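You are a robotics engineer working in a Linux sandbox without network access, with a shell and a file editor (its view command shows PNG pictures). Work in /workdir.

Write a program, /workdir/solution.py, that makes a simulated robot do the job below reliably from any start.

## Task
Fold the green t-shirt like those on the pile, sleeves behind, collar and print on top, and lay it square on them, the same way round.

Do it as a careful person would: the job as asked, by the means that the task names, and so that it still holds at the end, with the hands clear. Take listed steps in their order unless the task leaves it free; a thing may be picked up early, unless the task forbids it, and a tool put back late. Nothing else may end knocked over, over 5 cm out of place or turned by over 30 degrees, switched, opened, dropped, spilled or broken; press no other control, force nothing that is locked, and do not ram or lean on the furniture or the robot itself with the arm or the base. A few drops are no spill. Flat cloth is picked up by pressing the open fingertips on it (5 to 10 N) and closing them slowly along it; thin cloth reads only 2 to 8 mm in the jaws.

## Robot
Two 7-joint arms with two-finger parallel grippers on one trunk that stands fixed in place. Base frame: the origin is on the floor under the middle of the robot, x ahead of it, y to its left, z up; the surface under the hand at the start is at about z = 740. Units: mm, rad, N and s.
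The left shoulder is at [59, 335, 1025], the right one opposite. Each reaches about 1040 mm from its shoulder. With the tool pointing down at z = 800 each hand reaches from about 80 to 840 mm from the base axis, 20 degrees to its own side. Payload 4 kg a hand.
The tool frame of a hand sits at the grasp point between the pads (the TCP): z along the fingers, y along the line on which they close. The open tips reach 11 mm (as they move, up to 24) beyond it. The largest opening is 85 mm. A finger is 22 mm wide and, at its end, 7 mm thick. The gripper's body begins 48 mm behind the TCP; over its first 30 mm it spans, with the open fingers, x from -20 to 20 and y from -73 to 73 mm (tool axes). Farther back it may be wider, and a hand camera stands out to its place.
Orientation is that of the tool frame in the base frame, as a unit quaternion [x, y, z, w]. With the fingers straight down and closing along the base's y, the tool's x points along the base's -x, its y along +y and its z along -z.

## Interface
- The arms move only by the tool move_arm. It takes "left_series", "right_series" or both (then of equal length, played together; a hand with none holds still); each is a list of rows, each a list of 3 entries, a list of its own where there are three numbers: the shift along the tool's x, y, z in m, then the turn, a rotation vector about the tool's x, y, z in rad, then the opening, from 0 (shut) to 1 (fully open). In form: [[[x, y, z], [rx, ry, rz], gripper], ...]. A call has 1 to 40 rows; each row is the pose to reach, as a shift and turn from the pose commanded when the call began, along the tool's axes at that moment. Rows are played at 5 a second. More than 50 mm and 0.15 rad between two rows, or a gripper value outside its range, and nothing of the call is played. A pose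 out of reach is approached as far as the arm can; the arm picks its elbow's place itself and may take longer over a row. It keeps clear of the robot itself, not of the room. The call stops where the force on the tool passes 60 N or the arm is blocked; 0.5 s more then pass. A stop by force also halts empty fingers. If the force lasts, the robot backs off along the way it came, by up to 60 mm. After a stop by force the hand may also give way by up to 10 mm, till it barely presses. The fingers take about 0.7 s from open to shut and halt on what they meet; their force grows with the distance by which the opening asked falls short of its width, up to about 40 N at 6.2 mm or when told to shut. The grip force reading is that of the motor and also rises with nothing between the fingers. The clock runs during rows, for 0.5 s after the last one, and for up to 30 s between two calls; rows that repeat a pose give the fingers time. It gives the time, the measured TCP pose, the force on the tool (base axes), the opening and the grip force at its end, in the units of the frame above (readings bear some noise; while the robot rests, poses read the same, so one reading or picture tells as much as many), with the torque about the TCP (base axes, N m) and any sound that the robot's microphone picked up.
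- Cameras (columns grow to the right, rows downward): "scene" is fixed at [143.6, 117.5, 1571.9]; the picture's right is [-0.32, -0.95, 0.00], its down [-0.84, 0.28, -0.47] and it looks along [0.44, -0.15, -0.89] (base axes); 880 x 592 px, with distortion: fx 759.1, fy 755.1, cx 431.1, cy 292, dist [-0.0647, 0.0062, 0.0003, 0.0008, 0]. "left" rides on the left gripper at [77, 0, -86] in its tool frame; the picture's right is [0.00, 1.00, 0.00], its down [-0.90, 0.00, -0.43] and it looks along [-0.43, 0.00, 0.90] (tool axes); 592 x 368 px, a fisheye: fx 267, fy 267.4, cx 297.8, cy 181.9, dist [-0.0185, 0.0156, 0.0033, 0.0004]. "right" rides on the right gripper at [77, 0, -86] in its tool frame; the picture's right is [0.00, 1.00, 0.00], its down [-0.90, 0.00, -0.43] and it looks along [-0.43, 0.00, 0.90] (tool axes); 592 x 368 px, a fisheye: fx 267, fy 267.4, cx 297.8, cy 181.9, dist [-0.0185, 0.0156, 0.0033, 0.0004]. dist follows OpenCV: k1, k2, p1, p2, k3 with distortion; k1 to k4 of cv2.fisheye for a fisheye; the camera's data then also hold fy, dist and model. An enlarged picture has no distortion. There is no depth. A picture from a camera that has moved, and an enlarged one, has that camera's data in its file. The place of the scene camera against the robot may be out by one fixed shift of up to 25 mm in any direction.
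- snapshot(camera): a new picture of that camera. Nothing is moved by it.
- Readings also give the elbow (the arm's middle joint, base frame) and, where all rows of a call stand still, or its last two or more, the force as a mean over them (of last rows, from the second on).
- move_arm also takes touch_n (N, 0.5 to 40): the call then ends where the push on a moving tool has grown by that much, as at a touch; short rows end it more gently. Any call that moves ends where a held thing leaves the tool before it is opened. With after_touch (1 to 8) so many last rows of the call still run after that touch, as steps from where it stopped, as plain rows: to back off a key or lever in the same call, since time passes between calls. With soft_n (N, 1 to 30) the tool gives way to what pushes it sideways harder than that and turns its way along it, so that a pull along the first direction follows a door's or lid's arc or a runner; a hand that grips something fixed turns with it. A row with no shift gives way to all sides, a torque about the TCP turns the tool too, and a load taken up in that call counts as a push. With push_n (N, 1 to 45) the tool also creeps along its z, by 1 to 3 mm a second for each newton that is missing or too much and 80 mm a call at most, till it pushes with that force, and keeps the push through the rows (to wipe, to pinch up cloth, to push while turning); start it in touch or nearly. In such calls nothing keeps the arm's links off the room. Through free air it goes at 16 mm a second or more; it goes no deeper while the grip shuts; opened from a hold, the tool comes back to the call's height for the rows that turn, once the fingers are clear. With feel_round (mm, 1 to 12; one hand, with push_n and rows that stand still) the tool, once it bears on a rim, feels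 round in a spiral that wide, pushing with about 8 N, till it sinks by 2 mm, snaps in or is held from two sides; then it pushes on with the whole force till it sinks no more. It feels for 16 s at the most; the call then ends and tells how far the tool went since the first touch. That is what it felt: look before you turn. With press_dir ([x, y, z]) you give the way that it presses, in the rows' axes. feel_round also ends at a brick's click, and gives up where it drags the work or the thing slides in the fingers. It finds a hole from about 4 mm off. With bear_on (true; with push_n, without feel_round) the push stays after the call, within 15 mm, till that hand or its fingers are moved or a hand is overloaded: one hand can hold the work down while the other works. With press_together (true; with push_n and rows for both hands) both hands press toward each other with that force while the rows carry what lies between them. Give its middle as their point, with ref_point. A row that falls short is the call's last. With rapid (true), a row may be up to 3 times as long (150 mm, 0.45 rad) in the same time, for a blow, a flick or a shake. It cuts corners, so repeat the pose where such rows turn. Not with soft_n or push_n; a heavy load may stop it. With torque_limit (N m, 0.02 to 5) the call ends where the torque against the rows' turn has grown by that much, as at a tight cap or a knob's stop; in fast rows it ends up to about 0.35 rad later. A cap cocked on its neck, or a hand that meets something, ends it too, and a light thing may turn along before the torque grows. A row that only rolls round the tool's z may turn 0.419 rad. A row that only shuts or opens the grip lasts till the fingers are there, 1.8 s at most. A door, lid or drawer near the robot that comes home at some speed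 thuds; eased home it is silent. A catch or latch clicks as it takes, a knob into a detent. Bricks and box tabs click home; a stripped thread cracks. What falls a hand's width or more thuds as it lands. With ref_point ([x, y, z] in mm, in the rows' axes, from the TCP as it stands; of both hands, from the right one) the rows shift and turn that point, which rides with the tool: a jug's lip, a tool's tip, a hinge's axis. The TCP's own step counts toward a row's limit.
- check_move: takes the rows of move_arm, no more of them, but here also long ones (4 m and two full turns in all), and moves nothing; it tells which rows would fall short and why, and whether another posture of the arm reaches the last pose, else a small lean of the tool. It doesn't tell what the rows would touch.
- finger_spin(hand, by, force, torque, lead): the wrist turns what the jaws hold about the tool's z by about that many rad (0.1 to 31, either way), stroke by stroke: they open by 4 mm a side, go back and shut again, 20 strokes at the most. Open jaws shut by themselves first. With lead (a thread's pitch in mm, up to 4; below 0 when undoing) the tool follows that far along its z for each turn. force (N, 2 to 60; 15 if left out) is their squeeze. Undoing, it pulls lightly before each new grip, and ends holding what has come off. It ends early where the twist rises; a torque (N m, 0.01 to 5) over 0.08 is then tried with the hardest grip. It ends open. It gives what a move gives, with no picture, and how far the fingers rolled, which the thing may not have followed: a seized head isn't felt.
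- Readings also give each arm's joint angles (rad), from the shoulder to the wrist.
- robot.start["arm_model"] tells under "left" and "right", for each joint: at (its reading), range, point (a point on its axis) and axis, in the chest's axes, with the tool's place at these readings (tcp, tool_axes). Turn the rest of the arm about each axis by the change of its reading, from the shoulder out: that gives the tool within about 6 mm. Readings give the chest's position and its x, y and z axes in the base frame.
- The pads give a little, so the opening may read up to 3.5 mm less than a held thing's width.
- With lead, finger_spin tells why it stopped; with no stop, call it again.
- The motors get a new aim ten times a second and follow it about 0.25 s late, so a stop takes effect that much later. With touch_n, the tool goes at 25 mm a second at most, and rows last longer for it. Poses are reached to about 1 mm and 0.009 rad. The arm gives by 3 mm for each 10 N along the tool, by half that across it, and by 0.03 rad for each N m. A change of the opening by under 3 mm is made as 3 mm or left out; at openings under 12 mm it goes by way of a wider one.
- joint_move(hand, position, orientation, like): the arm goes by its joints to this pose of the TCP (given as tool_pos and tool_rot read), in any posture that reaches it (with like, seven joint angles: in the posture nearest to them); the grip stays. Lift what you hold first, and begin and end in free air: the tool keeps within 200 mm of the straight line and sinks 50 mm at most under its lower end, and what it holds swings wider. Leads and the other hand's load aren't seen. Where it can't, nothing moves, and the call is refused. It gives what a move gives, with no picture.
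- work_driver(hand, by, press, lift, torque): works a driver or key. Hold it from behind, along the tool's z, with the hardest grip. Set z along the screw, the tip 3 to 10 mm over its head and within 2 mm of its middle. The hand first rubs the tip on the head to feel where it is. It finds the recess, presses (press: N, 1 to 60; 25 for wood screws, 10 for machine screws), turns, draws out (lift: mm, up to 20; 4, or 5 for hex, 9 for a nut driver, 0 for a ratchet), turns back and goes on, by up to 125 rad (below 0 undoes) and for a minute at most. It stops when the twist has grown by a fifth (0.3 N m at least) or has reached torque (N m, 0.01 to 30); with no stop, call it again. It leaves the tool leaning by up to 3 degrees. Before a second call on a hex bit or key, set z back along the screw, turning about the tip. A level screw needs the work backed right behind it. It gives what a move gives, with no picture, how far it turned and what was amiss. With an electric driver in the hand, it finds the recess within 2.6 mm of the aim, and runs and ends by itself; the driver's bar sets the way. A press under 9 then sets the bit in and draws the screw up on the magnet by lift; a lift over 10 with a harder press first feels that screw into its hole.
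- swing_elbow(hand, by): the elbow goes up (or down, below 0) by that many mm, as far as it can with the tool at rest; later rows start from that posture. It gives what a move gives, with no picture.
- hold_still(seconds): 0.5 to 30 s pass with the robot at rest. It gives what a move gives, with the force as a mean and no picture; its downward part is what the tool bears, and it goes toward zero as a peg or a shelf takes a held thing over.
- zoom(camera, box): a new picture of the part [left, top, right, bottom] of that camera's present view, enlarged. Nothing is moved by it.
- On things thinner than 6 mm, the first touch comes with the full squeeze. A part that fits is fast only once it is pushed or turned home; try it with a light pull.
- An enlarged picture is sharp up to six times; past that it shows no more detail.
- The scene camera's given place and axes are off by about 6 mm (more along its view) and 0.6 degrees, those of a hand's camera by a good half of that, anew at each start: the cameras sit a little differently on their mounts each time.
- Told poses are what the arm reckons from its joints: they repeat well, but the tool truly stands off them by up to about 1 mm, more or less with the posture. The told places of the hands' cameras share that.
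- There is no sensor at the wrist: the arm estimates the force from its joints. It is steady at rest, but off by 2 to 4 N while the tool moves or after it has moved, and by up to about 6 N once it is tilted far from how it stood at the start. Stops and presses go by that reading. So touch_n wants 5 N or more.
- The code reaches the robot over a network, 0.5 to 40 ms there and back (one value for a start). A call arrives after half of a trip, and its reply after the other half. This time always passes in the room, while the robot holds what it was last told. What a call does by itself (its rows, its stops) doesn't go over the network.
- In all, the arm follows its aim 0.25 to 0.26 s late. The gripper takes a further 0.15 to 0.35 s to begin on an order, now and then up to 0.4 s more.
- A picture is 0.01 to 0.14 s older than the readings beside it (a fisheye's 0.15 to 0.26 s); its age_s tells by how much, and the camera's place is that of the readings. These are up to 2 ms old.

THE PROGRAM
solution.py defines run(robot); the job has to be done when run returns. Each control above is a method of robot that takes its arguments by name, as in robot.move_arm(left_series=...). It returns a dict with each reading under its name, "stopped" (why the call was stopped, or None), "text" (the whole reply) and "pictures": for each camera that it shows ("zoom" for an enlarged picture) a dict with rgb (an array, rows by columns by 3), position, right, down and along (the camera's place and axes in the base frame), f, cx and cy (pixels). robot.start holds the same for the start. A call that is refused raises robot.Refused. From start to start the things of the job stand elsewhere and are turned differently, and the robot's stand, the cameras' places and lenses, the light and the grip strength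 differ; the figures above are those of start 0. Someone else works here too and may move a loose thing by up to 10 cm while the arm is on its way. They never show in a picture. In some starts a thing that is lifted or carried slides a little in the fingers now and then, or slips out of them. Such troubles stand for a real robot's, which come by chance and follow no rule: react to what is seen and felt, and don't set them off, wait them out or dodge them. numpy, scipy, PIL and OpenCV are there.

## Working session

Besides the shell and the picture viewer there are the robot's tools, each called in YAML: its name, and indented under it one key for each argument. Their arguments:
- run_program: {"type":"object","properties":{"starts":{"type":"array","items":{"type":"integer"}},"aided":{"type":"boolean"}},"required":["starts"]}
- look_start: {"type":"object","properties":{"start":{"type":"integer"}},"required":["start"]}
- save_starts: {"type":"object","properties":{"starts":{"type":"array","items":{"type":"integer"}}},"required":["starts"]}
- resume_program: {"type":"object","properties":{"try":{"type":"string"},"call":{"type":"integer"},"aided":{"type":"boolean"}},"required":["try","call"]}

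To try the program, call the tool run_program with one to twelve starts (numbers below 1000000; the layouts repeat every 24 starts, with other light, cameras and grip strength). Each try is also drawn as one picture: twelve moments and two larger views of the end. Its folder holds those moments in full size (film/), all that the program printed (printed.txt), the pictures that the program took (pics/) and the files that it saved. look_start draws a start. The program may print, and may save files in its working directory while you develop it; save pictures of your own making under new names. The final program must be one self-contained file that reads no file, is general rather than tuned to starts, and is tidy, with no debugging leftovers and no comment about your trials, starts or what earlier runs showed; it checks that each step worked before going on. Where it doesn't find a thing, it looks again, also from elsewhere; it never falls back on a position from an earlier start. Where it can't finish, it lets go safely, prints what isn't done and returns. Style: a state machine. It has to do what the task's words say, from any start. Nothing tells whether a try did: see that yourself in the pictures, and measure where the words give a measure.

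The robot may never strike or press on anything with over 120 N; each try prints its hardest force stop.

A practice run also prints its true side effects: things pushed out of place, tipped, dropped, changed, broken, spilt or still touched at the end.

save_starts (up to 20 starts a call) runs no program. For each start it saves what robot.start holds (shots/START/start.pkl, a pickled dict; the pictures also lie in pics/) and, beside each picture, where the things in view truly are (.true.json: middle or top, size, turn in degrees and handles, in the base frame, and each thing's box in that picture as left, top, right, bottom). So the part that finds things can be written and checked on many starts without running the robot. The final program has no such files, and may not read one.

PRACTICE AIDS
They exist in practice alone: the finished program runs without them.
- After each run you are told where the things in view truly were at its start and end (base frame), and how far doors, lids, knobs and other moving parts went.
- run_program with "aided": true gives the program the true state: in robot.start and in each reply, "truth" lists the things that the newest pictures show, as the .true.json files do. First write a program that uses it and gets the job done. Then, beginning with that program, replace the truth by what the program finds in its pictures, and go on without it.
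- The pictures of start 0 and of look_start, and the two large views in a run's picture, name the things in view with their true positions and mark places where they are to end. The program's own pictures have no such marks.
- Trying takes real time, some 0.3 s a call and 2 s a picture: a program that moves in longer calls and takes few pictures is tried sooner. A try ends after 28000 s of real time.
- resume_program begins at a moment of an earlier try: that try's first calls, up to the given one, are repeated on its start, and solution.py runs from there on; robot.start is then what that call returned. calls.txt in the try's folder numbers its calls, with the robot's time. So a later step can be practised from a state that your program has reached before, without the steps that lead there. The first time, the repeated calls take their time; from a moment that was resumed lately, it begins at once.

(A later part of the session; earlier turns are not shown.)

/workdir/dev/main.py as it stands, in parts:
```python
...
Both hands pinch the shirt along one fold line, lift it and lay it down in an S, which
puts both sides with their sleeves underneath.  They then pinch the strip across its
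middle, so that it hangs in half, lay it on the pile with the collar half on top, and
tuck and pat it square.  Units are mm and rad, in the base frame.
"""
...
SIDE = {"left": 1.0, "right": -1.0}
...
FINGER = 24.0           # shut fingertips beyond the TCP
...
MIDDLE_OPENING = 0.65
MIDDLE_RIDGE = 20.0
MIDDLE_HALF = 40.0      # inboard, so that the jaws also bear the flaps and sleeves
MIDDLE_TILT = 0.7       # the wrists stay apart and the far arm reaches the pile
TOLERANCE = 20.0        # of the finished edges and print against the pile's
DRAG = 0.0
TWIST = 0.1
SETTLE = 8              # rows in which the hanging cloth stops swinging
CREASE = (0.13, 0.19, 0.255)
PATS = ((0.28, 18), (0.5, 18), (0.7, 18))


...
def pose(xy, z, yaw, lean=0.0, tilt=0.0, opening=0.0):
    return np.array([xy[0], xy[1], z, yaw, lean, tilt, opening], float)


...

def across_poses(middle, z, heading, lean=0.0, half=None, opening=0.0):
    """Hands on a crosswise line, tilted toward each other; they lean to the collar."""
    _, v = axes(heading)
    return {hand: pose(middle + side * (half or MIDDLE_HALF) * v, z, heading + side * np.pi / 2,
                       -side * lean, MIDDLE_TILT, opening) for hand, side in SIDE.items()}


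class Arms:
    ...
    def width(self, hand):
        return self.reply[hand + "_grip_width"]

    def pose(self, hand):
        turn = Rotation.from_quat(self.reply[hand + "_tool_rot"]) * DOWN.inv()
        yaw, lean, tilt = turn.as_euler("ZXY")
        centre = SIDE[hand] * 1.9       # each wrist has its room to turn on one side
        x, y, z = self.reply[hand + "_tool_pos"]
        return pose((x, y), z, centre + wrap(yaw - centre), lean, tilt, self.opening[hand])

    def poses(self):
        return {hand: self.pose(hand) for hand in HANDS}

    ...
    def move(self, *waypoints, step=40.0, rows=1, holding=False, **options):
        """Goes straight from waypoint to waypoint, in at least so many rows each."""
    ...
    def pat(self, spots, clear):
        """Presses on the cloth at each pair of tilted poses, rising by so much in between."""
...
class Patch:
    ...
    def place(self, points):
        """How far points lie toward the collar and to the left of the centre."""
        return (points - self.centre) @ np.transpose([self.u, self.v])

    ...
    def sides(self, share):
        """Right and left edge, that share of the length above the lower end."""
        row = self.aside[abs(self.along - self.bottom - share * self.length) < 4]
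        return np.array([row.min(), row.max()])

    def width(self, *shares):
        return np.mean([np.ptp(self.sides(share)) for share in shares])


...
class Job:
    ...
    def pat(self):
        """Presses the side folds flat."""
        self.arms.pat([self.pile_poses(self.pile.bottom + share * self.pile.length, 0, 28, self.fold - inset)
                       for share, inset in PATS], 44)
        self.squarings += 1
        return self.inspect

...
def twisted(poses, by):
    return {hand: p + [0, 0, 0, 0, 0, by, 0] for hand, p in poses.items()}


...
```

```bash
cd /workdir; cat -n dev/main.py | sed -n 360,720p
```

```text
   360	        return twin
   361	
   362	    def fitted(self, edges):
   363	        """A copy shifted and turned onto these edge points, and their mean distance from it."""
   364	        def misfit(guess):
   365	            along, aside = ((edges - self.emblem - guess[:2]) @ axis for axis in axes(guess[2] / 200))
   366	            return np.minimum(self.tree.query(self.emblem + np.c_[along, aside])[0], 25).mean()
   367	
   368	        best = minimize(misfit, [0, 0, 0], method="Nelder-Mead",
   369	                        options={"initial_simplex": np.r_[[[0, 0, 0]], 8 * np.eye(3)], "xatol": 0.2, "fatol": 0.01})
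   370	        return self.moved(self.emblem + best.x[:2], self.heading + best.x[2] / 200), best.fun
   371	
   372	    def place(self, points):
   373	        """How far points lie toward the collar and to the left of the centre."""
   374	        return (points - self.centre) @ np.transpose([self.u, self.v])
   375	
   376	    def at(self, along, aside=0.0):
   377	        return self.centre + along * self.u + aside * self.v
   378	
   379	    def sides(self, share):
   380	        """Right and left edge, that share of the length above the lower end."""
   381	        row = self.aside[abs(self.along - self.bottom - share * self.length) < 4]
   382	        return np.array([row.min(), row.max()])
   383	
   384	    def width(self, *shares):
   385	        return np.mean([np.ptp(self.sides(share)) for share in shares])
   386	
   387	
   388	# ---------------------------------------------------------------- the job
   389	
   390	class Job:
   391	    """Each state does one step, checks it and returns the next state."""
   392	
   393	    def __init__(self, robot):
   394	        self.arms = Arms(robot)
   395	        self.pictures = list(robot.start["pictures"].values())
   396	        self.table = TABLE_Z
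   397	        self.near = self.far = None                 # the hand on the pile's side, and the other
   398	        self.shirt_guess = self.pile_guess = None
   399	        self.shirt = self.strip = self.pile = self.top = None
   400	        self.pile_top = None
   401	        self.fold = None                            # from the shirt's mirror line to the side folds
   402	        self.station = self.side_tilt = None        # where and how the strip is laid
   403	        self.middle = self.drop = None              # where it is pinched, and how far it then hangs
   404	        self.creased = False
   405	        self.squarings = 0
   406	
   407	    # -- looking
   408	
   409	    def park_pose(self, hand, y, yaw=np.pi / 2):
   410	        return pose((430, y), self.table + 300, SIDE[hand] * yaw, opening=1.0)
   411	
   412	    def survey(self, hand, xy, heading, z, distance, turn, other):
   413	        """Measures the garment at height z near xy from straight above, centring the view on it."""
   414	        for _ in range(4):
   415	            self.arms.move({hand: look_pose(xy, z + distance, heading + SIDE[hand] * turn), **other})
   416	            patch = TopView(self.arms.picture(hand), z, xy, 0.85 * distance, distance / 330).patch_at(xy)
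   417	            if patch is None:
   418	                return None
   419	            if patch.heading is not None:
   420	                patch.align()
   421	                centred = np.linalg.norm(patch.centre - xy) < 0.09 * distance and abs(patch.heading - heading) < 0.15
   422	                if patch.whole and centred:
   423	                    return patch
   424	                heading = np.clip(patch.heading, -1.3, 1.3)
   425	            xy = patch.centre
   426	        return None
   427	
   428	    def survey_folded(self, xy, heading, z, other):
   429	        """Strip and pile get the same view, so that the camera's own error cancels between them."""
   430	        return self.survey(self.near, xy, heading, z, 345, np.pi / 2, other)
   431	
   432	    def seen_close(self, patch, z, radius, most):
   433	        """The patch moved onto the cloth edges that the lowered hands see, or None if it is further off."""
   434	        edges = np.vstack([TopView(self.arms.picture(hand), z, self.arms.pose(hand), radius, 1.5).edges()
   435	                           for hand in HANDS])
   436	        if len(edges) < 60:
   437	            return None
   438	        fitted, misfit = patch.fitted(edges)
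   439	        return fitted if misfit < 9 and np.linalg.norm(fitted.outline - patch.outline, axis=1).mean() < most else None
   440	
   441	    def prepare(self):
   442	        for hand in HANDS:
   443	            self.arms.untwist(hand)
   444	        return self.search
   445	
   446	    def search(self):
   447	        """Finds shirt and pile roughly, in the pictures at hand and then from overviews."""
   448	        for x, y in (480, 250), (380, 380), (600, 150), (None, None):
   449	            patches = sorted((patch for picture in self.pictures
   450	                              for patch in TopView(picture, self.table, (450, 0), 750, 4.0).patches(10000)
   451	                              if 150 < patch.centre[0] < 750), key=lambda patch: -patch.area)
   452	            self.pictures = []
   453	            apart = [patch for patch in patches if np.linalg.norm(patch.centre - patches[0].centre) > 300]
   454	            if apart:
   455	                self.shirt_guess = patches[0].centre, np.clip(patches[0].heading or 0.0, -0.5, 0.5)
   456	                self.pile_guess = apart[0].centre
   457	                return self.measure_pile
   458	            if x is not None:
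   459	                self.arms.move({hand: look_pose((x, side * y), self.table + 500, 0.0) for hand, side in SIDE.items()})
   460	                self.pictures = [self.arms.picture(camera) for camera in ("scene",) + HANDS]
   461	        raise Trouble("the shirt and the pile were not both found")
   462	
   463	    def measure_pile(self):
   464	        self.near, self.far = HANDS if self.pile_guess[1] > 0 else HANDS[::-1]
   465	        rough = self.survey_folded(self.pile_guess, 0.0, self.table + 50, {})
   466	        if rough is None:
   467	            return self.search
   468	        self.pile_top = self.arms.feel_height(self.near, rough.centre)
   469	        self.pile = self.survey_folded(rough.centre, rough.heading, self.pile_top - 14, {})
   470	        if self.pile is None or self.pile.asymmetry > 6 or self.pile_top < self.table + 10:
   471	            return self.search
   472	        self.fold = self.pile.width(0.3, 0.5, 0.7) / 2 + 1
   473	        return self.measure_shirt
   474	
   475	    def measure_shirt(self):
   476	        xy, heading = self.shirt_guess
   477	        other, hand = sorted(HANDS, key=lambda h: self.arms.margin(
   478	            [{h: look_pose(xy, self.table + 555, heading + np.pi)}]))
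   479	        aside = {other: self.park_pose(other, SIDE[other] * 430, np.pi)}
   480	        shirt = self.survey(hand, xy, heading, self.table + 3, 550, np.pi, aside)
   481	        if shirt is None:
   482	            return self.search
   483	        if shirt.asymmetry > 8 or shirt.area < 3 * self.pile.area:
   484	            raise Trouble("the shirt does not lie open")
   485	        self.shirt, self.shirt_guess, self.strip = shirt, (shirt.centre, shirt.heading), None
   486	        return self.plan_sides
   487	
   488	    # -- folding the sides behind
   489	
   490	    def side_path(self, centre, heading, tilt):
   491	        """Waypoints from the pinch on the left fold line to a strip with this centre and heading."""
   492	        shirt, fold = self.shirt, self.fold
   493	        shoulder = shirt.along[(abs(abs(shirt.aside) - fold) < 3) & (shirt.along > 0)].mean()
   494	        half = (shoulder - shirt.bottom) / 2 - SEAM_MARGIN
   495	        start = shirt.at((shoulder + shirt.bottom) / 2, fold - (8 if self.strip else 0))
   496	        hanging = fold + np.ptp(shirt.aside) / 2 - SIDE_RIDGE
   497	        body = 2 * fold - SIDE_RIDGE + LANDING / 2
   498	        touch = SIDE_RIDGE + 2 * body - hanging
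   499	        floor = self.table + FINGER
   500	        _, v = axes(heading)
   501	
   502	        def lay(inward, height, lean):
   503	            """The fingertips this far inside the strip's left edge and above the table."""
   504	            spot = centre + (fold - inward + FINGER * np.sin(lean)) * v
   505	            return along_poses(spot, self.table + height + FINGER * np.cos(lean), heading, half + 1.5, lean, tilt)
   506	
   507	        over = centre + (fold - touch + 8) * v
   508	        lift = [along_poses(start, floor, shirt.heading, half, 0.0, tilt),
   509	                along_poses(start - 20 * shirt.v, floor + 100, shirt.heading, half + 1.5, 0.1, tilt)]
   510	        for share in 0.25, 0.6, 1.0:
   511	            lift.append(along_poses((1 - share) * (start - 50 * shirt.v) + share * over,
   512	                                    floor + 140 + share * (hanging - 120),
   513	                                    shirt.heading + share * (heading - shirt.heading), half + 1.5, 0.25, tilt))
   514	        down = [lay(touch - 5, hanging + 10, 0.25), lay(touch + 40 + LEAD, hanging - 40, 0.25),
   515	                lay(SIDE_RIDGE + body + 4, body - 4, 0.25), lay(SIDE_RIDGE + 0.53 * body, 0.58 * body, 0.35),
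   516	                lay(SIDE_RIDGE + 35, 34, 0.55), lay(SIDE_RIDGE, 17, 0.6)]
   517	        return lift, down
   518	
   519	    def plan_sides(self):
   520	        """Chooses where the strip is to lie, so that both arms have room for every step."""
   521	        nearest = min(self.shirt.outline[:, 0].min(), self.pile.outline[:, 0].min())
   522	        plans = []
   523	        for tilt in 0.0, 0.25, 0.5:
   524	            for x, y, heading in itertools.product(range(460, 601, 20), range(-60, 181, 30), (0.6, 0.75, 0.9)):
   525	                centre, (u, v) = np.array([x, y], float), axes(heading)
   526	                corners = np.array([centre + a * self.shirt.length / 2 * u + b * self.fold * v
   527	                                    for a in (-1, 1) for b in (-1, 1)])
   528	                if corners[:, 0].min() < nearest + 10 or self.pile.tree.query(corners)[0].min() < 90:
   529	                    continue
   530	                lift, down = self.side_path(centre, heading, tilt)
   531	                middle = across_poses(centre, self.table + FINGER, heading)
   532	                later = self.arms.margin(lift[2:] + down + [middle])
   533	                plans.append((min(later, self.arms.margin(lift[:2]) + 40), later, x, y, heading, tilt))
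   534	            if plans and max(plans)[0] > 45:
   535	                break
   536	        if not plans or max(plans)[0] < 10:
   537	            raise Trouble("the shirt is out of reach")
   538	        *_, x, y, heading, self.side_tilt = max(plans)
   539	        self.station = np.array([x, y], float), heading
   540	        return self.pinch_side
   541	
   542	    def side_spots(self, rise):
   543	        return changed(self.side_path(*self.station, self.side_tilt)[0][0], rise=rise, opening=SIDE_OPENING)
   544	
   545	    def pinch_side(self):
   546	        """Takes the left fold line at shoulder and hem, on the open shirt or on a poor strip."""
   547	        self.arms.move(self.side_spots(110), self.side_spots(16))
   548	        seen = self.seen_close(self.strip or self.shirt, self.table + (11 if self.strip else 4), 150, 30)
   549	        if seen:
   550	            self.shirt = self.shirt.moved(seen.emblem, seen.heading)
   551	            self.arms.move(self.side_spots(14), self.side_spots(6))
   552	            self.arms.pinch(0.0)
   553	            if self.arms.both_hold():
   554	                self.table = self.arms.pose("right")[2] - FINGER - 2
   555	                return self.fold_sides
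   556	        self.arms.let_go(SIDE_OPENING)
   557	        return self.measure_strip if self.strip else self.measure_shirt
   558	
   559	    def fold_sides(self):
   560	        lift, down = self.side_path(*self.station, self.side_tilt)
   561	        self.arms.move(*lift[1:], *lift[-1:] * SETTLE, step=28, holding=True)
   562	        self.arms.move(*down, step=20, holding=True)
   563	        self.arms.let_go(0.25)
   564	        self.shirt_guess, self.creased = self.station, False
   565	        return self.measure_strip
   566	
   567	    def measure_strip(self):
   568	        xy, heading = self.shirt_guess
   569	        aside = across_poses(xy, self.table + 220, heading, half=260, opening=MIDDLE_OPENING)[self.far]
   570	        aside[5] = 0.3
   571	        self.arms.move(changed(self.arms.poses(), rise=60))
   572	        self.strip = strip = self.survey_folded(xy, heading, self.table + 9, {self.far: aside})
   573	        if strip is None:
   574	            return self.measure_shirt
   575	        self.shirt_guess = strip.centre, strip.heading
   576	        widths = np.array([strip.width(share) for share in (0.1, 0.3, 0.5, 0.7)])
   577	        if abs(widths - 2 * self.fold).max() < 20 and abs(strip.place(strip.emblem)[1]) < 14 and strip.asymmetry < 6:
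   578	            return self.pinch_middle if self.creased or not CREASE else self.crease_hem
   579	        self.shirt = self.shirt.moved(strip.emblem, strip.heading)
   580	        return self.plan_sides
   581	
   582	    def crease_hem(self):
   583	        """Presses the folds of the short flaps at the hem, which would spring open when they hang."""
   584	        strip = self.strip
   585	        self.arms.pat([across_poses(strip.at(strip.bottom + share * strip.length, strip.sides(share).mean()), self.table + 23,
   586	                                    strip.heading, half=strip.width(share) / 2 - 5, opening=1.0) for share in CREASE], 30)
   587	        self.creased = True
   588	        return self.measure_strip
   589	
   590	    # -- folding in half onto the pile
   591	
   592	    def pinch_middle(self):
   593	        strip = self.strip
   594	        along = strip.bottom + self.shirt.length / 2 - 12
   595	        self.middle = strip.at(along, strip.sides(0.48).mean())
   596	        self.drop = self.shirt.length / 2 + 12 - MIDDLE_RIDGE
   597	        spots = across_poses(self.middle, self.table + FINGER, strip.heading, opening=MIDDLE_OPENING)
   598	        self.arms.move(changed(spots, rise=90, back=60), changed(spots, rise=50), changed(spots, rise=12))
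   599	        if self.seen_close(strip, self.table + 11, 260, 16):
   600	            self.arms.pinch(MIDDLE_TILT)
   601	            if self.arms.both_hold():
   602	                return self.carry
   603	        self.arms.let_go(MIDDLE_OPENING)
   604	        return self.measure_strip
   605	
   606	    def hang_poses(self, xy, heading, lean):
   607	        """The hands high enough for the halved strip to clear the pile."""
   608	        return twisted(across_poses(xy, self.pile_top + self.drop + 46, heading, lean), TWIST)
   609	
   610	    def carry(self):
   611	        pile, heading = self.pile, self.strip.heading
   612	        self.arms.move(across_poses(self.middle, self.table + 140, heading),
   613	                       self.hang_poses(self.middle, heading, 0.2), step=25, holding=True)
   614	        self.arms.move(self.hang_poses((self.middle + pile.at(pile.top)) / 2, (heading + pile.heading) / 2, 0.35),
   615	                       step=32, holding=True)
   616	        return self.aim
   617	
   618	    def aim(self):
   619	        """Hangs the strip over the pile's collar edge and looks whether the pile is still there."""
   620	        pile = self.pile
   621	        for along in pile.top + DRAG, pile.bottom + 50:
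   622	            over = self.hang_poses(pile.at(along), pile.heading, 0.5)
   623	            self.arms.move(over, over, step=32, holding=True)
   624	            views = [TopView(self.arms.picture(hand), self.pile_top - 3, pile.centre, 190, 1.2) for hand in HANDS]
   625	            unhidden = abs(pile.place(views[0].xy)[..., 0] - along) > 50
   626	            found = [emblem for emblem in (view.emblem(unhidden) for view in views) if emblem is not None]
   627	            if found:
   628	                self.seen = np.array(found) - pile.emblem
   629	                emblem = np.mean(found, axis=0)
   630	                if along > 0 and np.linalg.norm(emblem - pile.emblem) < 14:
   631	                    return self.lay
   632	                self.pile = pile.moved(emblem, pile.heading)
   633	                return self.aim
   634	        raise Trouble("the pile is no longer to be seen")
   635	
   636	    def lay(self):
   637	        """Lands the free ends at the collar edge and lowers the fold toward the opposite one."""
   638	        pile = self.pile
   639	        far, near = pile.top + DRAG, pile.bottom + MIDDLE_RIDGE - 4
   640	        floor = self.pile_top + FINGER - 8
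   641	        self.arms.move(*(twisted(across_poses(pile.at(far + share * (near - far)), floor + height, pile.heading, lean), TWIST * min(1, 3 - 3 * share))
   642	                         for share, height, lean in ((0, self.drop - 3, 0.5), (0.5, 0.54 * self.drop, 0.3),
   643	                                                     (0.85, 53, 0.2), (1, 18, 0.2))), step=20, holding=True)
   644	        self.arms.let_go(0.35)
   645	        return self.inspect
   646	
   647	    # -- squaring it on the pile
   648	
   649	    def pile_poses(self, along, aside, height, half, opening=1.0):
   650	        return across_poses(self.pile.at(along, aside), self.pile_top + height, self.pile.heading,
   651	                            half=half, opening=opening)
   652	
   653	    def inspect(self):
   654	        """Compares the top of the stack with the pile as it was."""
   655	        pile = self.pile
   656	        aside = {self.far: self.park_pose(self.far, pile.centre[1] + SIDE[self.far] * 480)}
   657	        self.arms.move(aside)
   658	        self.top = self.survey_folded(pile.centre, pile.heading, self.pile_top + 18, aside)
   659	        if self.top is None:
   660	            raise Trouble("the shirt does not lie on the pile with its print up")
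   661	        outline = pile.place(self.top.outline)
   662	        edges = np.r_[outline.min(axis=0), outline.max(axis=0)] - [pile.along.min(), pile.aside.min(), pile.top, pile.aside.max()]
   663	        off = pile.place(self.top.emblem) - pile.place(pile.emblem)
   664	        self.seen = edges, off
   665	        if self.squarings and abs(np.r_[edges, off]).max() < TOLERANCE and (abs(off[1]) < 12 or self.squarings > 1):
   666	            return self.finish
   667	        if self.squarings > 2 or abs(np.r_[edges, off]).max() > 3 * TOLERANCE:
   668	            raise Trouble("the shirt lies on the pile, but not square on it")
   669	        return self.centre_collar if abs(off[1]) > 8 else self.tuck
   670	
   671	    def centre_collar(self):
   672	        """Slides the upper half under light fingertips till its print lies over the pile's."""
   673	        along, aside = self.pile.place(self.top.emblem)
   674	        shift = np.clip(self.pile.place(self.pile.emblem)[1] - aside, -30, 30)
   675	        self.arms.move(*(self.pile_poses(along + 15, aside, height, 62) for height in (160, 72, 28)))
   676	        self.arms.press(MIDDLE_TILT, self.arms.poses(), rows=5)
   677	        height = self.arms.pose(self.near)[2] + 5 - self.pile_top
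   678	        slid = self.pile_poses(along + 15, aside + shift, height, 62)
   679	        self.arms.move(self.pile_poses(along + 15, aside, height, 62), slid, step=5)
   680	        self.arms.move(changed(slid, rise=70))
   681	        return self.tuck
   682	
   683	    def tuck(self):
   684	        """Pushes the side folds in from both sides, just above the pile."""
   685	        half = self.fold + 1
   686	        self.arms.move(self.pile_poses(70, 0, 110, half + 55, 0.5))
   687	        for share in 0.85, 0.5:
   688	            along = self.pile.bottom + share * self.pile.length
   689	            outside = self.pile_poses(along, 0, 26, half + 45, 0.5)
   690	            inside = self.pile_poses(along, 0, 26, half, 0.5)
   691	            self.arms.move(outside)
   692	            self.arms.move(inside, inside, changed(outside, rise=5), step=10)
   693	        self.arms.move(changed(outside, rise=70))
   694	        return self.pat
   695	
   696	    def pat(self):
   697	        """Presses the side folds flat."""
   698	        self.arms.pat([self.pile_poses(self.pile.bottom + share * self.pile.length, 0, 28, self.fold - inset)
   699	                       for share, inset in PATS], 44)
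   700	        self.squarings += 1
   701	        return self.inspect
   702	
   703	    # -- ending
   704	
   705	    def finish(self):
   706	        print("The shirt is folded and lies square on the pile.")
   707	        return None
   708	
   709	    def set_down(self):
   710	        """Lowers whatever the hands still hold onto the free table and lets go."""
   711	        poses = self.arms.poses()
   712	        middle = np.mean(list(poses.values()), axis=0)
   713	        if middle[2] > self.table + 180:
   714	            for p in poses.values():
   715	                p[:2] += self.station[0] - middle[:2]
   716	        self.arms.move(poses, changed(poses, rise=self.table + 45 - middle[2]), step=25)
   717	        self.shirt_guess = np.mean(list(poses.values()), axis=0)[:2], self.shirt_guess[1]
   718	        self.arms.let_go(SIDE_OPENING)
   719	        return self.measure_shirt
   720	
```

```bash
cd /workdir; cat dev/hook.py; cat dev/mk.sh; cat dev/sum.sh; cat dev/res.py; ls; ls runs 2>/dev/null | tail
```

```text
# ======== development wrapper
import time as _time
_run = run
def run(robot):
    import os, pickle
    t0 = _time.time(); n = [0]
    key = os.getcwd().split("start")[-1]
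    LOG = open("log.txt", "w"); NOTE = open("notes.txt", "w")
    def note(*a): print(*a, file=NOTE); NOTE.flush()
    class W:
        start = robot.start; Refused = robot.Refused; truth = robot.start.get("truth")
        def __getattr__(s, name):
            def call(**kw):
                r = getattr(robot, name)(**kw); n[0] += 1
                if "truth" in r and r["truth"]: W.truth = r["truth"]
                if name in ("move_arm", "joint_move"):
                    x = [l for l in r["text"].split("\n") if not l.startswith(("left_", "right_", "chest", "time")) and "joints allow" not in l]
                    LOG.write("%d t=%.1f real=%.0f stop=%s %s %s\n" % (n[0], r["time"], _time.time() - t0, r["stopped"], " | ".join(
                        "%s p=%s F=%s w=%.1f g=%.0f" % (h[0], np.round(r[h + "_tool_pos"]), np.round(r[h + "_ft_force"]), r[h + "_grip_width"], r[h + "_grip_force"]) for h in HANDS), x or ""))
                    LOG.flush()
                    if (x or r["stopped"]) and "touch_n" not in kw: note("#%d" % n[0], r["stopped"], x)
                return HACK(W, name, kw, r) if HACK else r
            return call
    for k in ("*", key):
        if k in VARIANTS: globals().update(VARIANTS[k]); note("variant", VARIANTS[k])
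    def side_views(job):
        p = job.pile; A = job.arms
        q = pose(p.at(0, 235), job.pile_top + 25, p.heading + np.pi / 2, 0, 1.25, 1.0)
        try:
            A.move({"left": changed({"left": q}, rise=120)["left"]}, {"left": q}); A.picture("left"); W().zoom(camera="left", box=[150, 60, 450, 250])
        except Exception as e: note("side view", repr(e))
    def rel(p, short=False):
        for t in W.truth or []:
            if t["name"] == "green t-shirt":
                f = lambda q: [int((np.array(q[:2]) - p.centre) @ a) for a in (p.u, p.v)] + [int(q[2])]
                if short: return "hem %s %s sleeve %s %s neck %s mid %s top %d" % (*[str(f(q)[:2]).replace(" ","") for q in t["own_corners"] + [t["neck"]]], str(f(t["centre"])).replace(" ",""), t["top_z"])
                return ("true %s neck %s mid %s top %d" % ([f(q) for q in t["own_corners"]], f(t["neck"]), f(t["centre"]), t["top_z"])).replace(", ", ",")
        return ""
    def show(p):
        return ("c=%s h=%.1f L=%.0f [%.0f,%.0f] asym=%.1f emb=%s sides=%s" % (p.centre.round().astype(int).tolist(), np.degrees(p.heading), p.length, p.bottom, p.top, p.asymmetry,
            [int((p.emblem - p.centre) @ a) for a in (p.u, p.v)], [p.sides(s).round().astype(int).tolist() for s in (0.08, 0.3, 0.5, 0.7, 0.88)])).replace(", ", ",")
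    def wrapped(name, f):
        def g(self):
            LOG.write("== %s\n" % name)
            d = {k: v for k, v in vars(self).items() if k not in ("arms", "pictures")}
            d = {k: (("Patch", vars(v)) if isinstance(v, Patch) else v) for k, v in d.items()}
            try: pickle.dump((name, d, {k: v for k, v in vars(self.arms).items() if k not in ("robot", "reply")}), open("state_%03d.pkl" % n[0], "wb"))
            except Exception as e: note("pickle", repr(e))
            try:
                return f(self)
            except Trouble as e:
                note("#%d %s: TROUBLE %s" % (n[0], name, e)); raise
            finally:
              try:
                if name == "measure_pile" and self.pile: note("#%d pile top %.0f fill %.3f" % (n[0], self.pile_top, self.pile.area / np.ptp(self.pile.along) / np.ptp(self.pile.aside)), show(self.pile))
                if name == "measure_shirt" and self.shirt: note("#%d shirt %s %s" % (n[0], show(self.shirt), rel(self.shirt)))
                if name == "pinch_side": note("#%d fitted" % n[0], rel(self.shirt))
                if name == "plan_sides": note("plan %s tilt %s fold %.1f" % (self.station, self.side_tilt, self.fold))
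                if name == "measure_strip" and self.strip: note("#%d strip" % n[0], show(self.strip), rel(self.strip, True))
                if name == "aim": note("#%d hang" % n[0], rel(self.pile).split(" neck")[0].replace("true","pts"))
                if name == "inspect" and self.top:
                    o = self.pile.place(self.top.outline); box = np.ptp(o, axis=0)
                    bands = [o[abs(o[:, 0] - a) < 8, 1] for a in (-75, -20, 30, 75)]
                    note("#%d top%d" % (n[0], self.squarings), ("edges=%s off=%s h=%.1f asym=%.1f fill=%.3f sides=%s" % (self.seen[0].round().astype(int).tolist(), self.seen[1].round().astype(int).tolist(), np.degrees(self.top.heading - self.pile.heading), self.top.asymmetry, self.top.area / box.prod(), [[int(b.min()), int(b.max())] for b in bands])).replace(", ", ","), rel(self.pile, True))
                if name == "finish" and SIDEVIEW: side_views(self)
              except Exception as e: note("hook", repr(e))
        g.__name__ = name
        return g
    for name in [k for k, f in vars(Job).items() if callable(f) and hasattr(f, "__code__") and f.__code__.co_argcount == 1 and not k.startswith("_")]:
        setattr(Job, name, wrapped(name, getattr(Job, name)))
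    if RESUME:
        name, d, a = pickle.load(open(RESUME, "rb"))
        W.start = dict(pickle.load(open("/workdir/shots/%d/start.pkl" % (int(key) % 24), "rb")), **{k: v for k, v in robot.start.items() if k not in ("arm_model", "pictures")})
        def first(self):
            for k, v in d.items():
                if isinstance(v, tuple) and isinstance(v[0], str):
                    p = Patch.__new__(Patch); vars(p).update(v[1]); v = p
                setattr(self, k, v)
            vars(self.arms).update(a); self.pictures = []
            return getattr(self, RESUME_AT or name)
        Job.prepare = first
    _run(W())
    note("real %.0f s" % (_time.time() - t0))
#!/bin/bash
cd /workdir; cat dev/main.py dev/hook.py > solution.py; printf 'VARIANTS = {}\nSIDEVIEW = True\nRESUME = RESUME_AT = HACK = None\n%s\n' "$1" >> solution.py; python3 -c "import ast;ast.parse(open('/workdir/solution.py').read())"
#!/bin/bash
cd /workdir; date; for r in "$@"; do for d in runs/$r*; do echo "== $d"; grep -v " shirt c=\|^plan\|^real\|pile top\| aim \|fitted" $d/notes.txt | sed 's/true \[.*\]\] neck/neck/; s/ strip c=.* L=/ strip L=/; s/\[-[0-9]*,[0-9]*\] asym/asym/' | cut -c1-230; done; done; python3 dev/res.py "$@"
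import sys,glob,re,os,json; sys.path.insert(0,'/workdir/dev')
from cam import *
def L(f):
    p=load(f); return {k:(np.array(v) if isinstance(v,list) else v) for k,v in p.items()}
tiles=[]; R=1.0
for d in [d for r in sys.argv[1:] for d in sorted(glob.glob(f'/workdir/runs/{r}*'),key=lambda d:int(d.split('start')[-1]))]:
    k=int(d.split('start')[-1])%24
    tr=[t for f in glob.glob(f'/workdir/shots/{k}/pics/*.true.json') for t in json.load(open(f))['things'] if t['name'].startswith('folded')]
    fs=sorted(glob.glob(d+'/pics/*right.png')); p=L(fs[-1])
    x,y=(max(tr,key=lambda t:t['centre'][2])['centre'][:2] if tr else p['position'][:2])
    im=ortho(p,815,x0=x-140,x1=x+140,y0=y-130,y1=y+130,res=R,grid=False)[:280,:260].copy()
    cv2.rectangle(im,(int((130-94.5)/R),int((140-114.5)/R)),(int((130+94.5)/R),int((140+114.5)/R)),(0,0,255),1)
    cv2.putText(im,os.path.basename(d),(4,14),0,0.5,(255,0,0),1)
    z=sorted(glob.glob(d+'/pics/*zoom.png'))
    if z:
        z=cv2.imread(z[-1]); h=z.shape[0]; z=z[int(.08*h):int(.62*h),int(.08*h):int(.92*h)]; im=np.vstack([im,cv2.resize(z,(260,165),interpolation=cv2.INTER_AREA)])
    tiles.append(im)
H=max(t.shape[0] for t in tiles); tiles=[np.vstack([t,np.zeros((H-t.shape[0],260,3),np.uint8)]) for t in tiles]
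n=min(6,len(tiles))
while len(tiles)%n: tiles.append(np.zeros_like(tiles[0]))
cv2.imwrite('/workdir/pics/o.png',np.vstack([np.hstack(tiles[i:i+n]) for i in range(0,len(tiles),n)]))
dev
pics
runs
shots
solution.py
start0
020_start1018
020_start1019
020_start1020
020_start1022
021_start1016
021_start1019
021_start1024
021_start1025
021_start1026
021_start1029
```

```bash
cd /workdir; cat -n dev/main.py | sed -n 720,800p; ls runs/021_start1016; cat runs/021_start1016/notes.txt; cat runs/021_start1016/printed.txt | head -30
```

```text
   720	
   721	    def give_up(self):
   722	        """Leaves the hands empty and clear, as far as they can still move."""
   723	        with contextlib.suppress(Trouble):
   724	            if any(self.arms.holds(hand) for hand in HANDS):
   725	                self.set_down()
   726	        for hand in HANDS:
   727	            with contextlib.suppress(Trouble):
   728	                here = {hand: self.arms.pose(hand)}
   729	                self.arms.move(changed(here, opening=1.0))
   730	                self.arms.move(changed(here, rise=max(0.0, self.table + 250 - here[hand][2]), opening=1.0))
   731	
   732	
   733	def twisted(poses, by):
   734	    return {hand: p + [0, 0, 0, 0, 0, by, 0] for hand, p in poses.items()}
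   735	
   736	
   737	def run(robot):
   738	    job = Job(robot)
   739	    state, visits = job.prepare, collections.Counter()
   740	    try:
   741	        while state:
   742	            visits[state] += 1
   743	            if visits[state] > MOST_VISITS:
   744	                raise Trouble("the step '%s' keeps failing" % state.__name__.replace("_", " "))
   745	            try:
   746	                state = state()
   747	            except Lost:
   748	                state = job.set_down
   749	    except Trouble as trouble:
   750	        job.give_up()
   751	        print("The job is not done: %s." % trouble)
calls.txt
film
film.png
log.txt
notes.txt
pics
printed.txt
solution.py
state_000.pkl
state_001.pkl
state_013.pkl
state_016.pkl
state_023.pkl
state_027.pkl
state_031.pkl
state_042.pkl
state_046.pkl
state_052.pkl
state_054.pkl
state_058.pkl
state_061.pkl
state_065.pkl
state_071.pkl
state_082.pkl
state_086.pkl
#13 pile top 804 fill 0.922 c=[364,-343] h=1.3 L=223 [-108,115] asym=1.1 emb=[-2,2] sides=[[-86,86],[-89,88],[-90,91],[-91,92],[-91,92]]
#16 shirt c=[438,41] h=1.5 L=443 [-222,221] asym=0.8 emb=[100,0] sides=[[-163,163],[-164,163],[-164,163],[-243,243],[-174,171]] true [[-222,163,742],[-222,-169,742],[123,-255,743],[123,248,743]] neck [212,-4,742] mid [9,-3,742] top 748
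plan (array([560.,  60.]), 0.75) tilt 0.5 fold 91.3
#23 fitted true [[-223,141,742],[-224,-150,742],[120,-240,742],[132,227,742]] neck [211,11,742] mid [8,4,743] top 760
#31 strip c=[557,59] h=43.9 L=439 [-212,227] asym=2.5 emb=[117,-7] sides=[[-92,93],[-92,92],[-92,92],[-91,90],[-86,91]] hem [-208,41] [-208,-27] sleeve [126,60] [133,-54] neck [219,-13] mid [21,-1,747] top 764
#46 strip c=[557,59] h=43.7 L=439 [-212,228] asym=2.7 emb=[117,-7] sides=[[-93,95],[-93,92],[-92,91],[-90,90],[-85,91]] hem [-207,39] [-207,-28] sleeve [126,61] [134,-53] neck [219,-12] mid [21,-1,747] top 764
#58 hang pts [[129,45,854],[106,-6,859],[131,30,904],[152,-37,910]]
#65 top0 edges=[-2,3,3,14] off=[8,-5] h=4.2 asym=2.9 fill=0.860 sides=[[-87,88],[-87,96],[-87,105],[-82,103]] hem [76,53] [70,-14] sleeve [37,33] [51,-32] neck [104,-6] mid [-6,0,818] top 844
#86 top1 edges=[-3,3,5,13] off=[9,-4] h=4.0 asym=2.9 fill=0.864 sides=[[-87,92],[-85,98],[-84,104],[-82,103]] hem [75,54] [70,-14] sleeve [38,33] [51,-31] neck [107,-3] mid [-6,0,816] top 840
real 1430 s
The shirt is folded and lies square on the pile.
```

```bash
cd /workdir; cp dev/main.py dev/main_v2.py; python3 - <<'E'
import re
s=open('dev/main.py').read()
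def rep(a,b,n=1):
    global s
    assert s.count(a)==n,(a,s.count(a))
    s=s.replace(a,b)
rep('''puts both sides with their sleeves underneath.  They then pinch the strip across its
middle, so that it hangs in half, lay it on the pile with the collar half on top, and
tuck and pat it square.  Units are mm and rad, in the base frame.''',
'''puts both sides with their sleeves underneath.  They crease the folds at the hem, pinch
the strip across its middle, so that it hangs in half, lay it on the pile with the collar
half on top, and tuck and pat it square.  Units are mm and rad, in the base frame.''')
rep('''TOLERANCE = 20.0        # of the finished edges and print against the pile's
DRAG = 0.0
TWIST = 0.1
SETTLE = 8              # rows in which the hanging cloth stops swinging
CREASE = (0.13, 0.19, 0.255)
PATS = ((0.28, 18), (0.5, 18), (0.7, 18))
''','''HANG_TILT = 0.8         # the jaws hold the outer corners of the hanging fold up
SETTLE = 8              # rows in which the hanging cloth stops swinging
CREASES = (0.13, 0.19, 0.255)       # shares of the strip's length, from the hem
PATS = (0.28, 0.5, 0.7)             # shares of the pile's length
PAT_INSET = 18.0
TOLERANCE = 20.0        # of the finished edges and print against the pile's
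''')
rep('''def across_poses(middle, z, heading, lean=0.0, half=None, opening=0.0):''',
'''def across_poses(middle, z, heading, lean=0.0, tilt=MIDDLE_TILT, half=MIDDLE_HALF, opening=0.0):''')
rep('''    return {hand: pose(middle + side * (half or MIDDLE_HALF) * v, z, heading + side * np.pi / 2,
                       -side * lean, MIDDLE_TILT, opening) for hand, side in SIDE.items()}''',
'''    return {hand: pose(middle + side * half * v, z, heading + side * np.pi / 2, -side * lean, tilt, opening)
            for hand, side in SIDE.items()}''')
rep('''        aside = across_poses(xy, self.table + 220, heading, half=260, opening=MIDDLE_OPENING)[self.far]
        aside[5] = 0.3
''','''        aside = across_poses(xy, self.table + 220, heading, tilt=0.3, half=260, opening=MIDDLE_OPENING)[self.far]
''')
rep("self.creased or not CREASE else","self.creased else")
rep('''        self.arms.pat([across_poses(strip.at(strip.bottom + share * strip.length, strip.sides(share).mean()), self.table + 23,
                                    strip.heading, half=strip.width(share) / 2 - 5, opening=1.0) for share in CREASE], 30)
''','''        spots = [across_poses(strip.at(strip.bottom + share * strip.length, strip.sides(share).mean()),
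                              self.table + 23, strip.heading, half=strip.width(share) / 2 - 5, opening=1.0)
                 for share in CREASES]
        self.arms.pat(spots, 30)
''')
rep("return twisted(across_poses(xy, self.pile_top + self.drop + 46, heading, lean), TWIST)",
    "return across_poses(xy, self.pile_top + self.drop + 46, heading, lean, HANG_TILT)")
rep("for along in pile.top + DRAG, pile.bottom + 50:","for along in pile.top, pile.bottom + 50:")
rep("                self.seen = np.array(found) - pile.emblem\n","")
rep('''        far, near = pile.top + DRAG, pile.bottom + MIDDLE_RIDGE - 4
        floor = self.pile_top + FINGER - 8
        self.arms.move(*(twisted(across_poses(pile.at(far + share * (near - far)), floor + height, pile.heading, lean), TWIST * min(1, 3 - 3 * share))
                         for share, height, lean in ((0, self.drop - 3, 0.5), (0.5, 0.54 * self.drop, 0.3),
                                                     (0.85, 53, 0.2), (1, 18, 0.2))), step=20, holding=True)
''','''        far, near = pile.top, pile.bottom + MIDDLE_RIDGE - 4
        floor = self.pile_top + FINGER - 8
        stages = ((0.0, self.drop - 3, 0.5, HANG_TILT), (0.5, 0.54 * self.drop, 0.3, HANG_TILT),
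                  (0.85, 53, 0.2, (HANG_TILT + MIDDLE_TILT) / 2), (1.0, 18, 0.2, MIDDLE_TILT))
        self.arms.move(*(across_poses(pile.at(far + share * (near - far)), floor + height, pile.heading, lean, tilt)
                         for share, height, lean, tilt in stages), step=20, holding=True)
''')
rep('''        outline = pile.place(self.top.outline)
        edges = np.r_[outline.min(axis=0), outline.max(axis=0)] - [pile.along.min(), pile.aside.min(), pile.top, pile.aside.max()]
        off = pile.place(self.top.emblem) - pile.place(pile.emblem)
        self.seen = edges, off
        if self.squarings and abs(np.r_[edges, off]).max() < TOLERANCE and (abs(off[1]) < 12 or self.squarings > 1):
            return self.finish
        if self.squarings > 2 or abs(np.r_[edges, off]).max() > 3 * TOLERANCE:
''','''        off = pile.place(self.top.emblem) - pile.place(pile.emblem)
        worst = max(abs(pile.bounds(self.top) - pile.bounds(pile)).max(), abs(off).max())
        if self.squarings and worst < TOLERANCE and (abs(off[1]) < 12 or self.squarings > 1):
            return self.finish
        if self.squarings > 2 or worst > 3 * TOLERANCE:
''')
rep('''    def at(self, along, aside=0.0):''','''    def bounds(self, other):
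        """The box round another patch, along and across this one."""
        outline = self.place(other.outline)
        return np.r_[outline.min(axis=0), outline.max(axis=0)]

    def at(self, along, aside=0.0):''')
rep('''self.fold - inset)
                       for share, inset in PATS], 44)''','''self.fold - PAT_INSET)
                       for share in PATS], 44)''')
rep('''def twisted(poses, by):
    return {hand: p + [0, 0, 0, 0, 0, by, 0] for hand, p in poses.items()}


''','')
open('dev/main.py','w').write(s)
h=open('dev/hook.py').read()
h=h.replace("(self.seen[0].round().astype(int).tolist(), self.seen[1].round().astype(int).tolist(),","((self.pile.bounds(self.top) - self.pile.bounds(self.pile)).round().astype(int).tolist(), (self.pile.place(self.top.emblem) - self.pile.place(self.pile.emblem)).round().astype(int).tolist(),")
open('dev/hook.py','w').write(h)
E
awk 'length>120{print FILENAME": "FNR": "length}' dev/main.py; dev/mk.sh 'SIDEVIEW=False'
```

```text
(no output)
```

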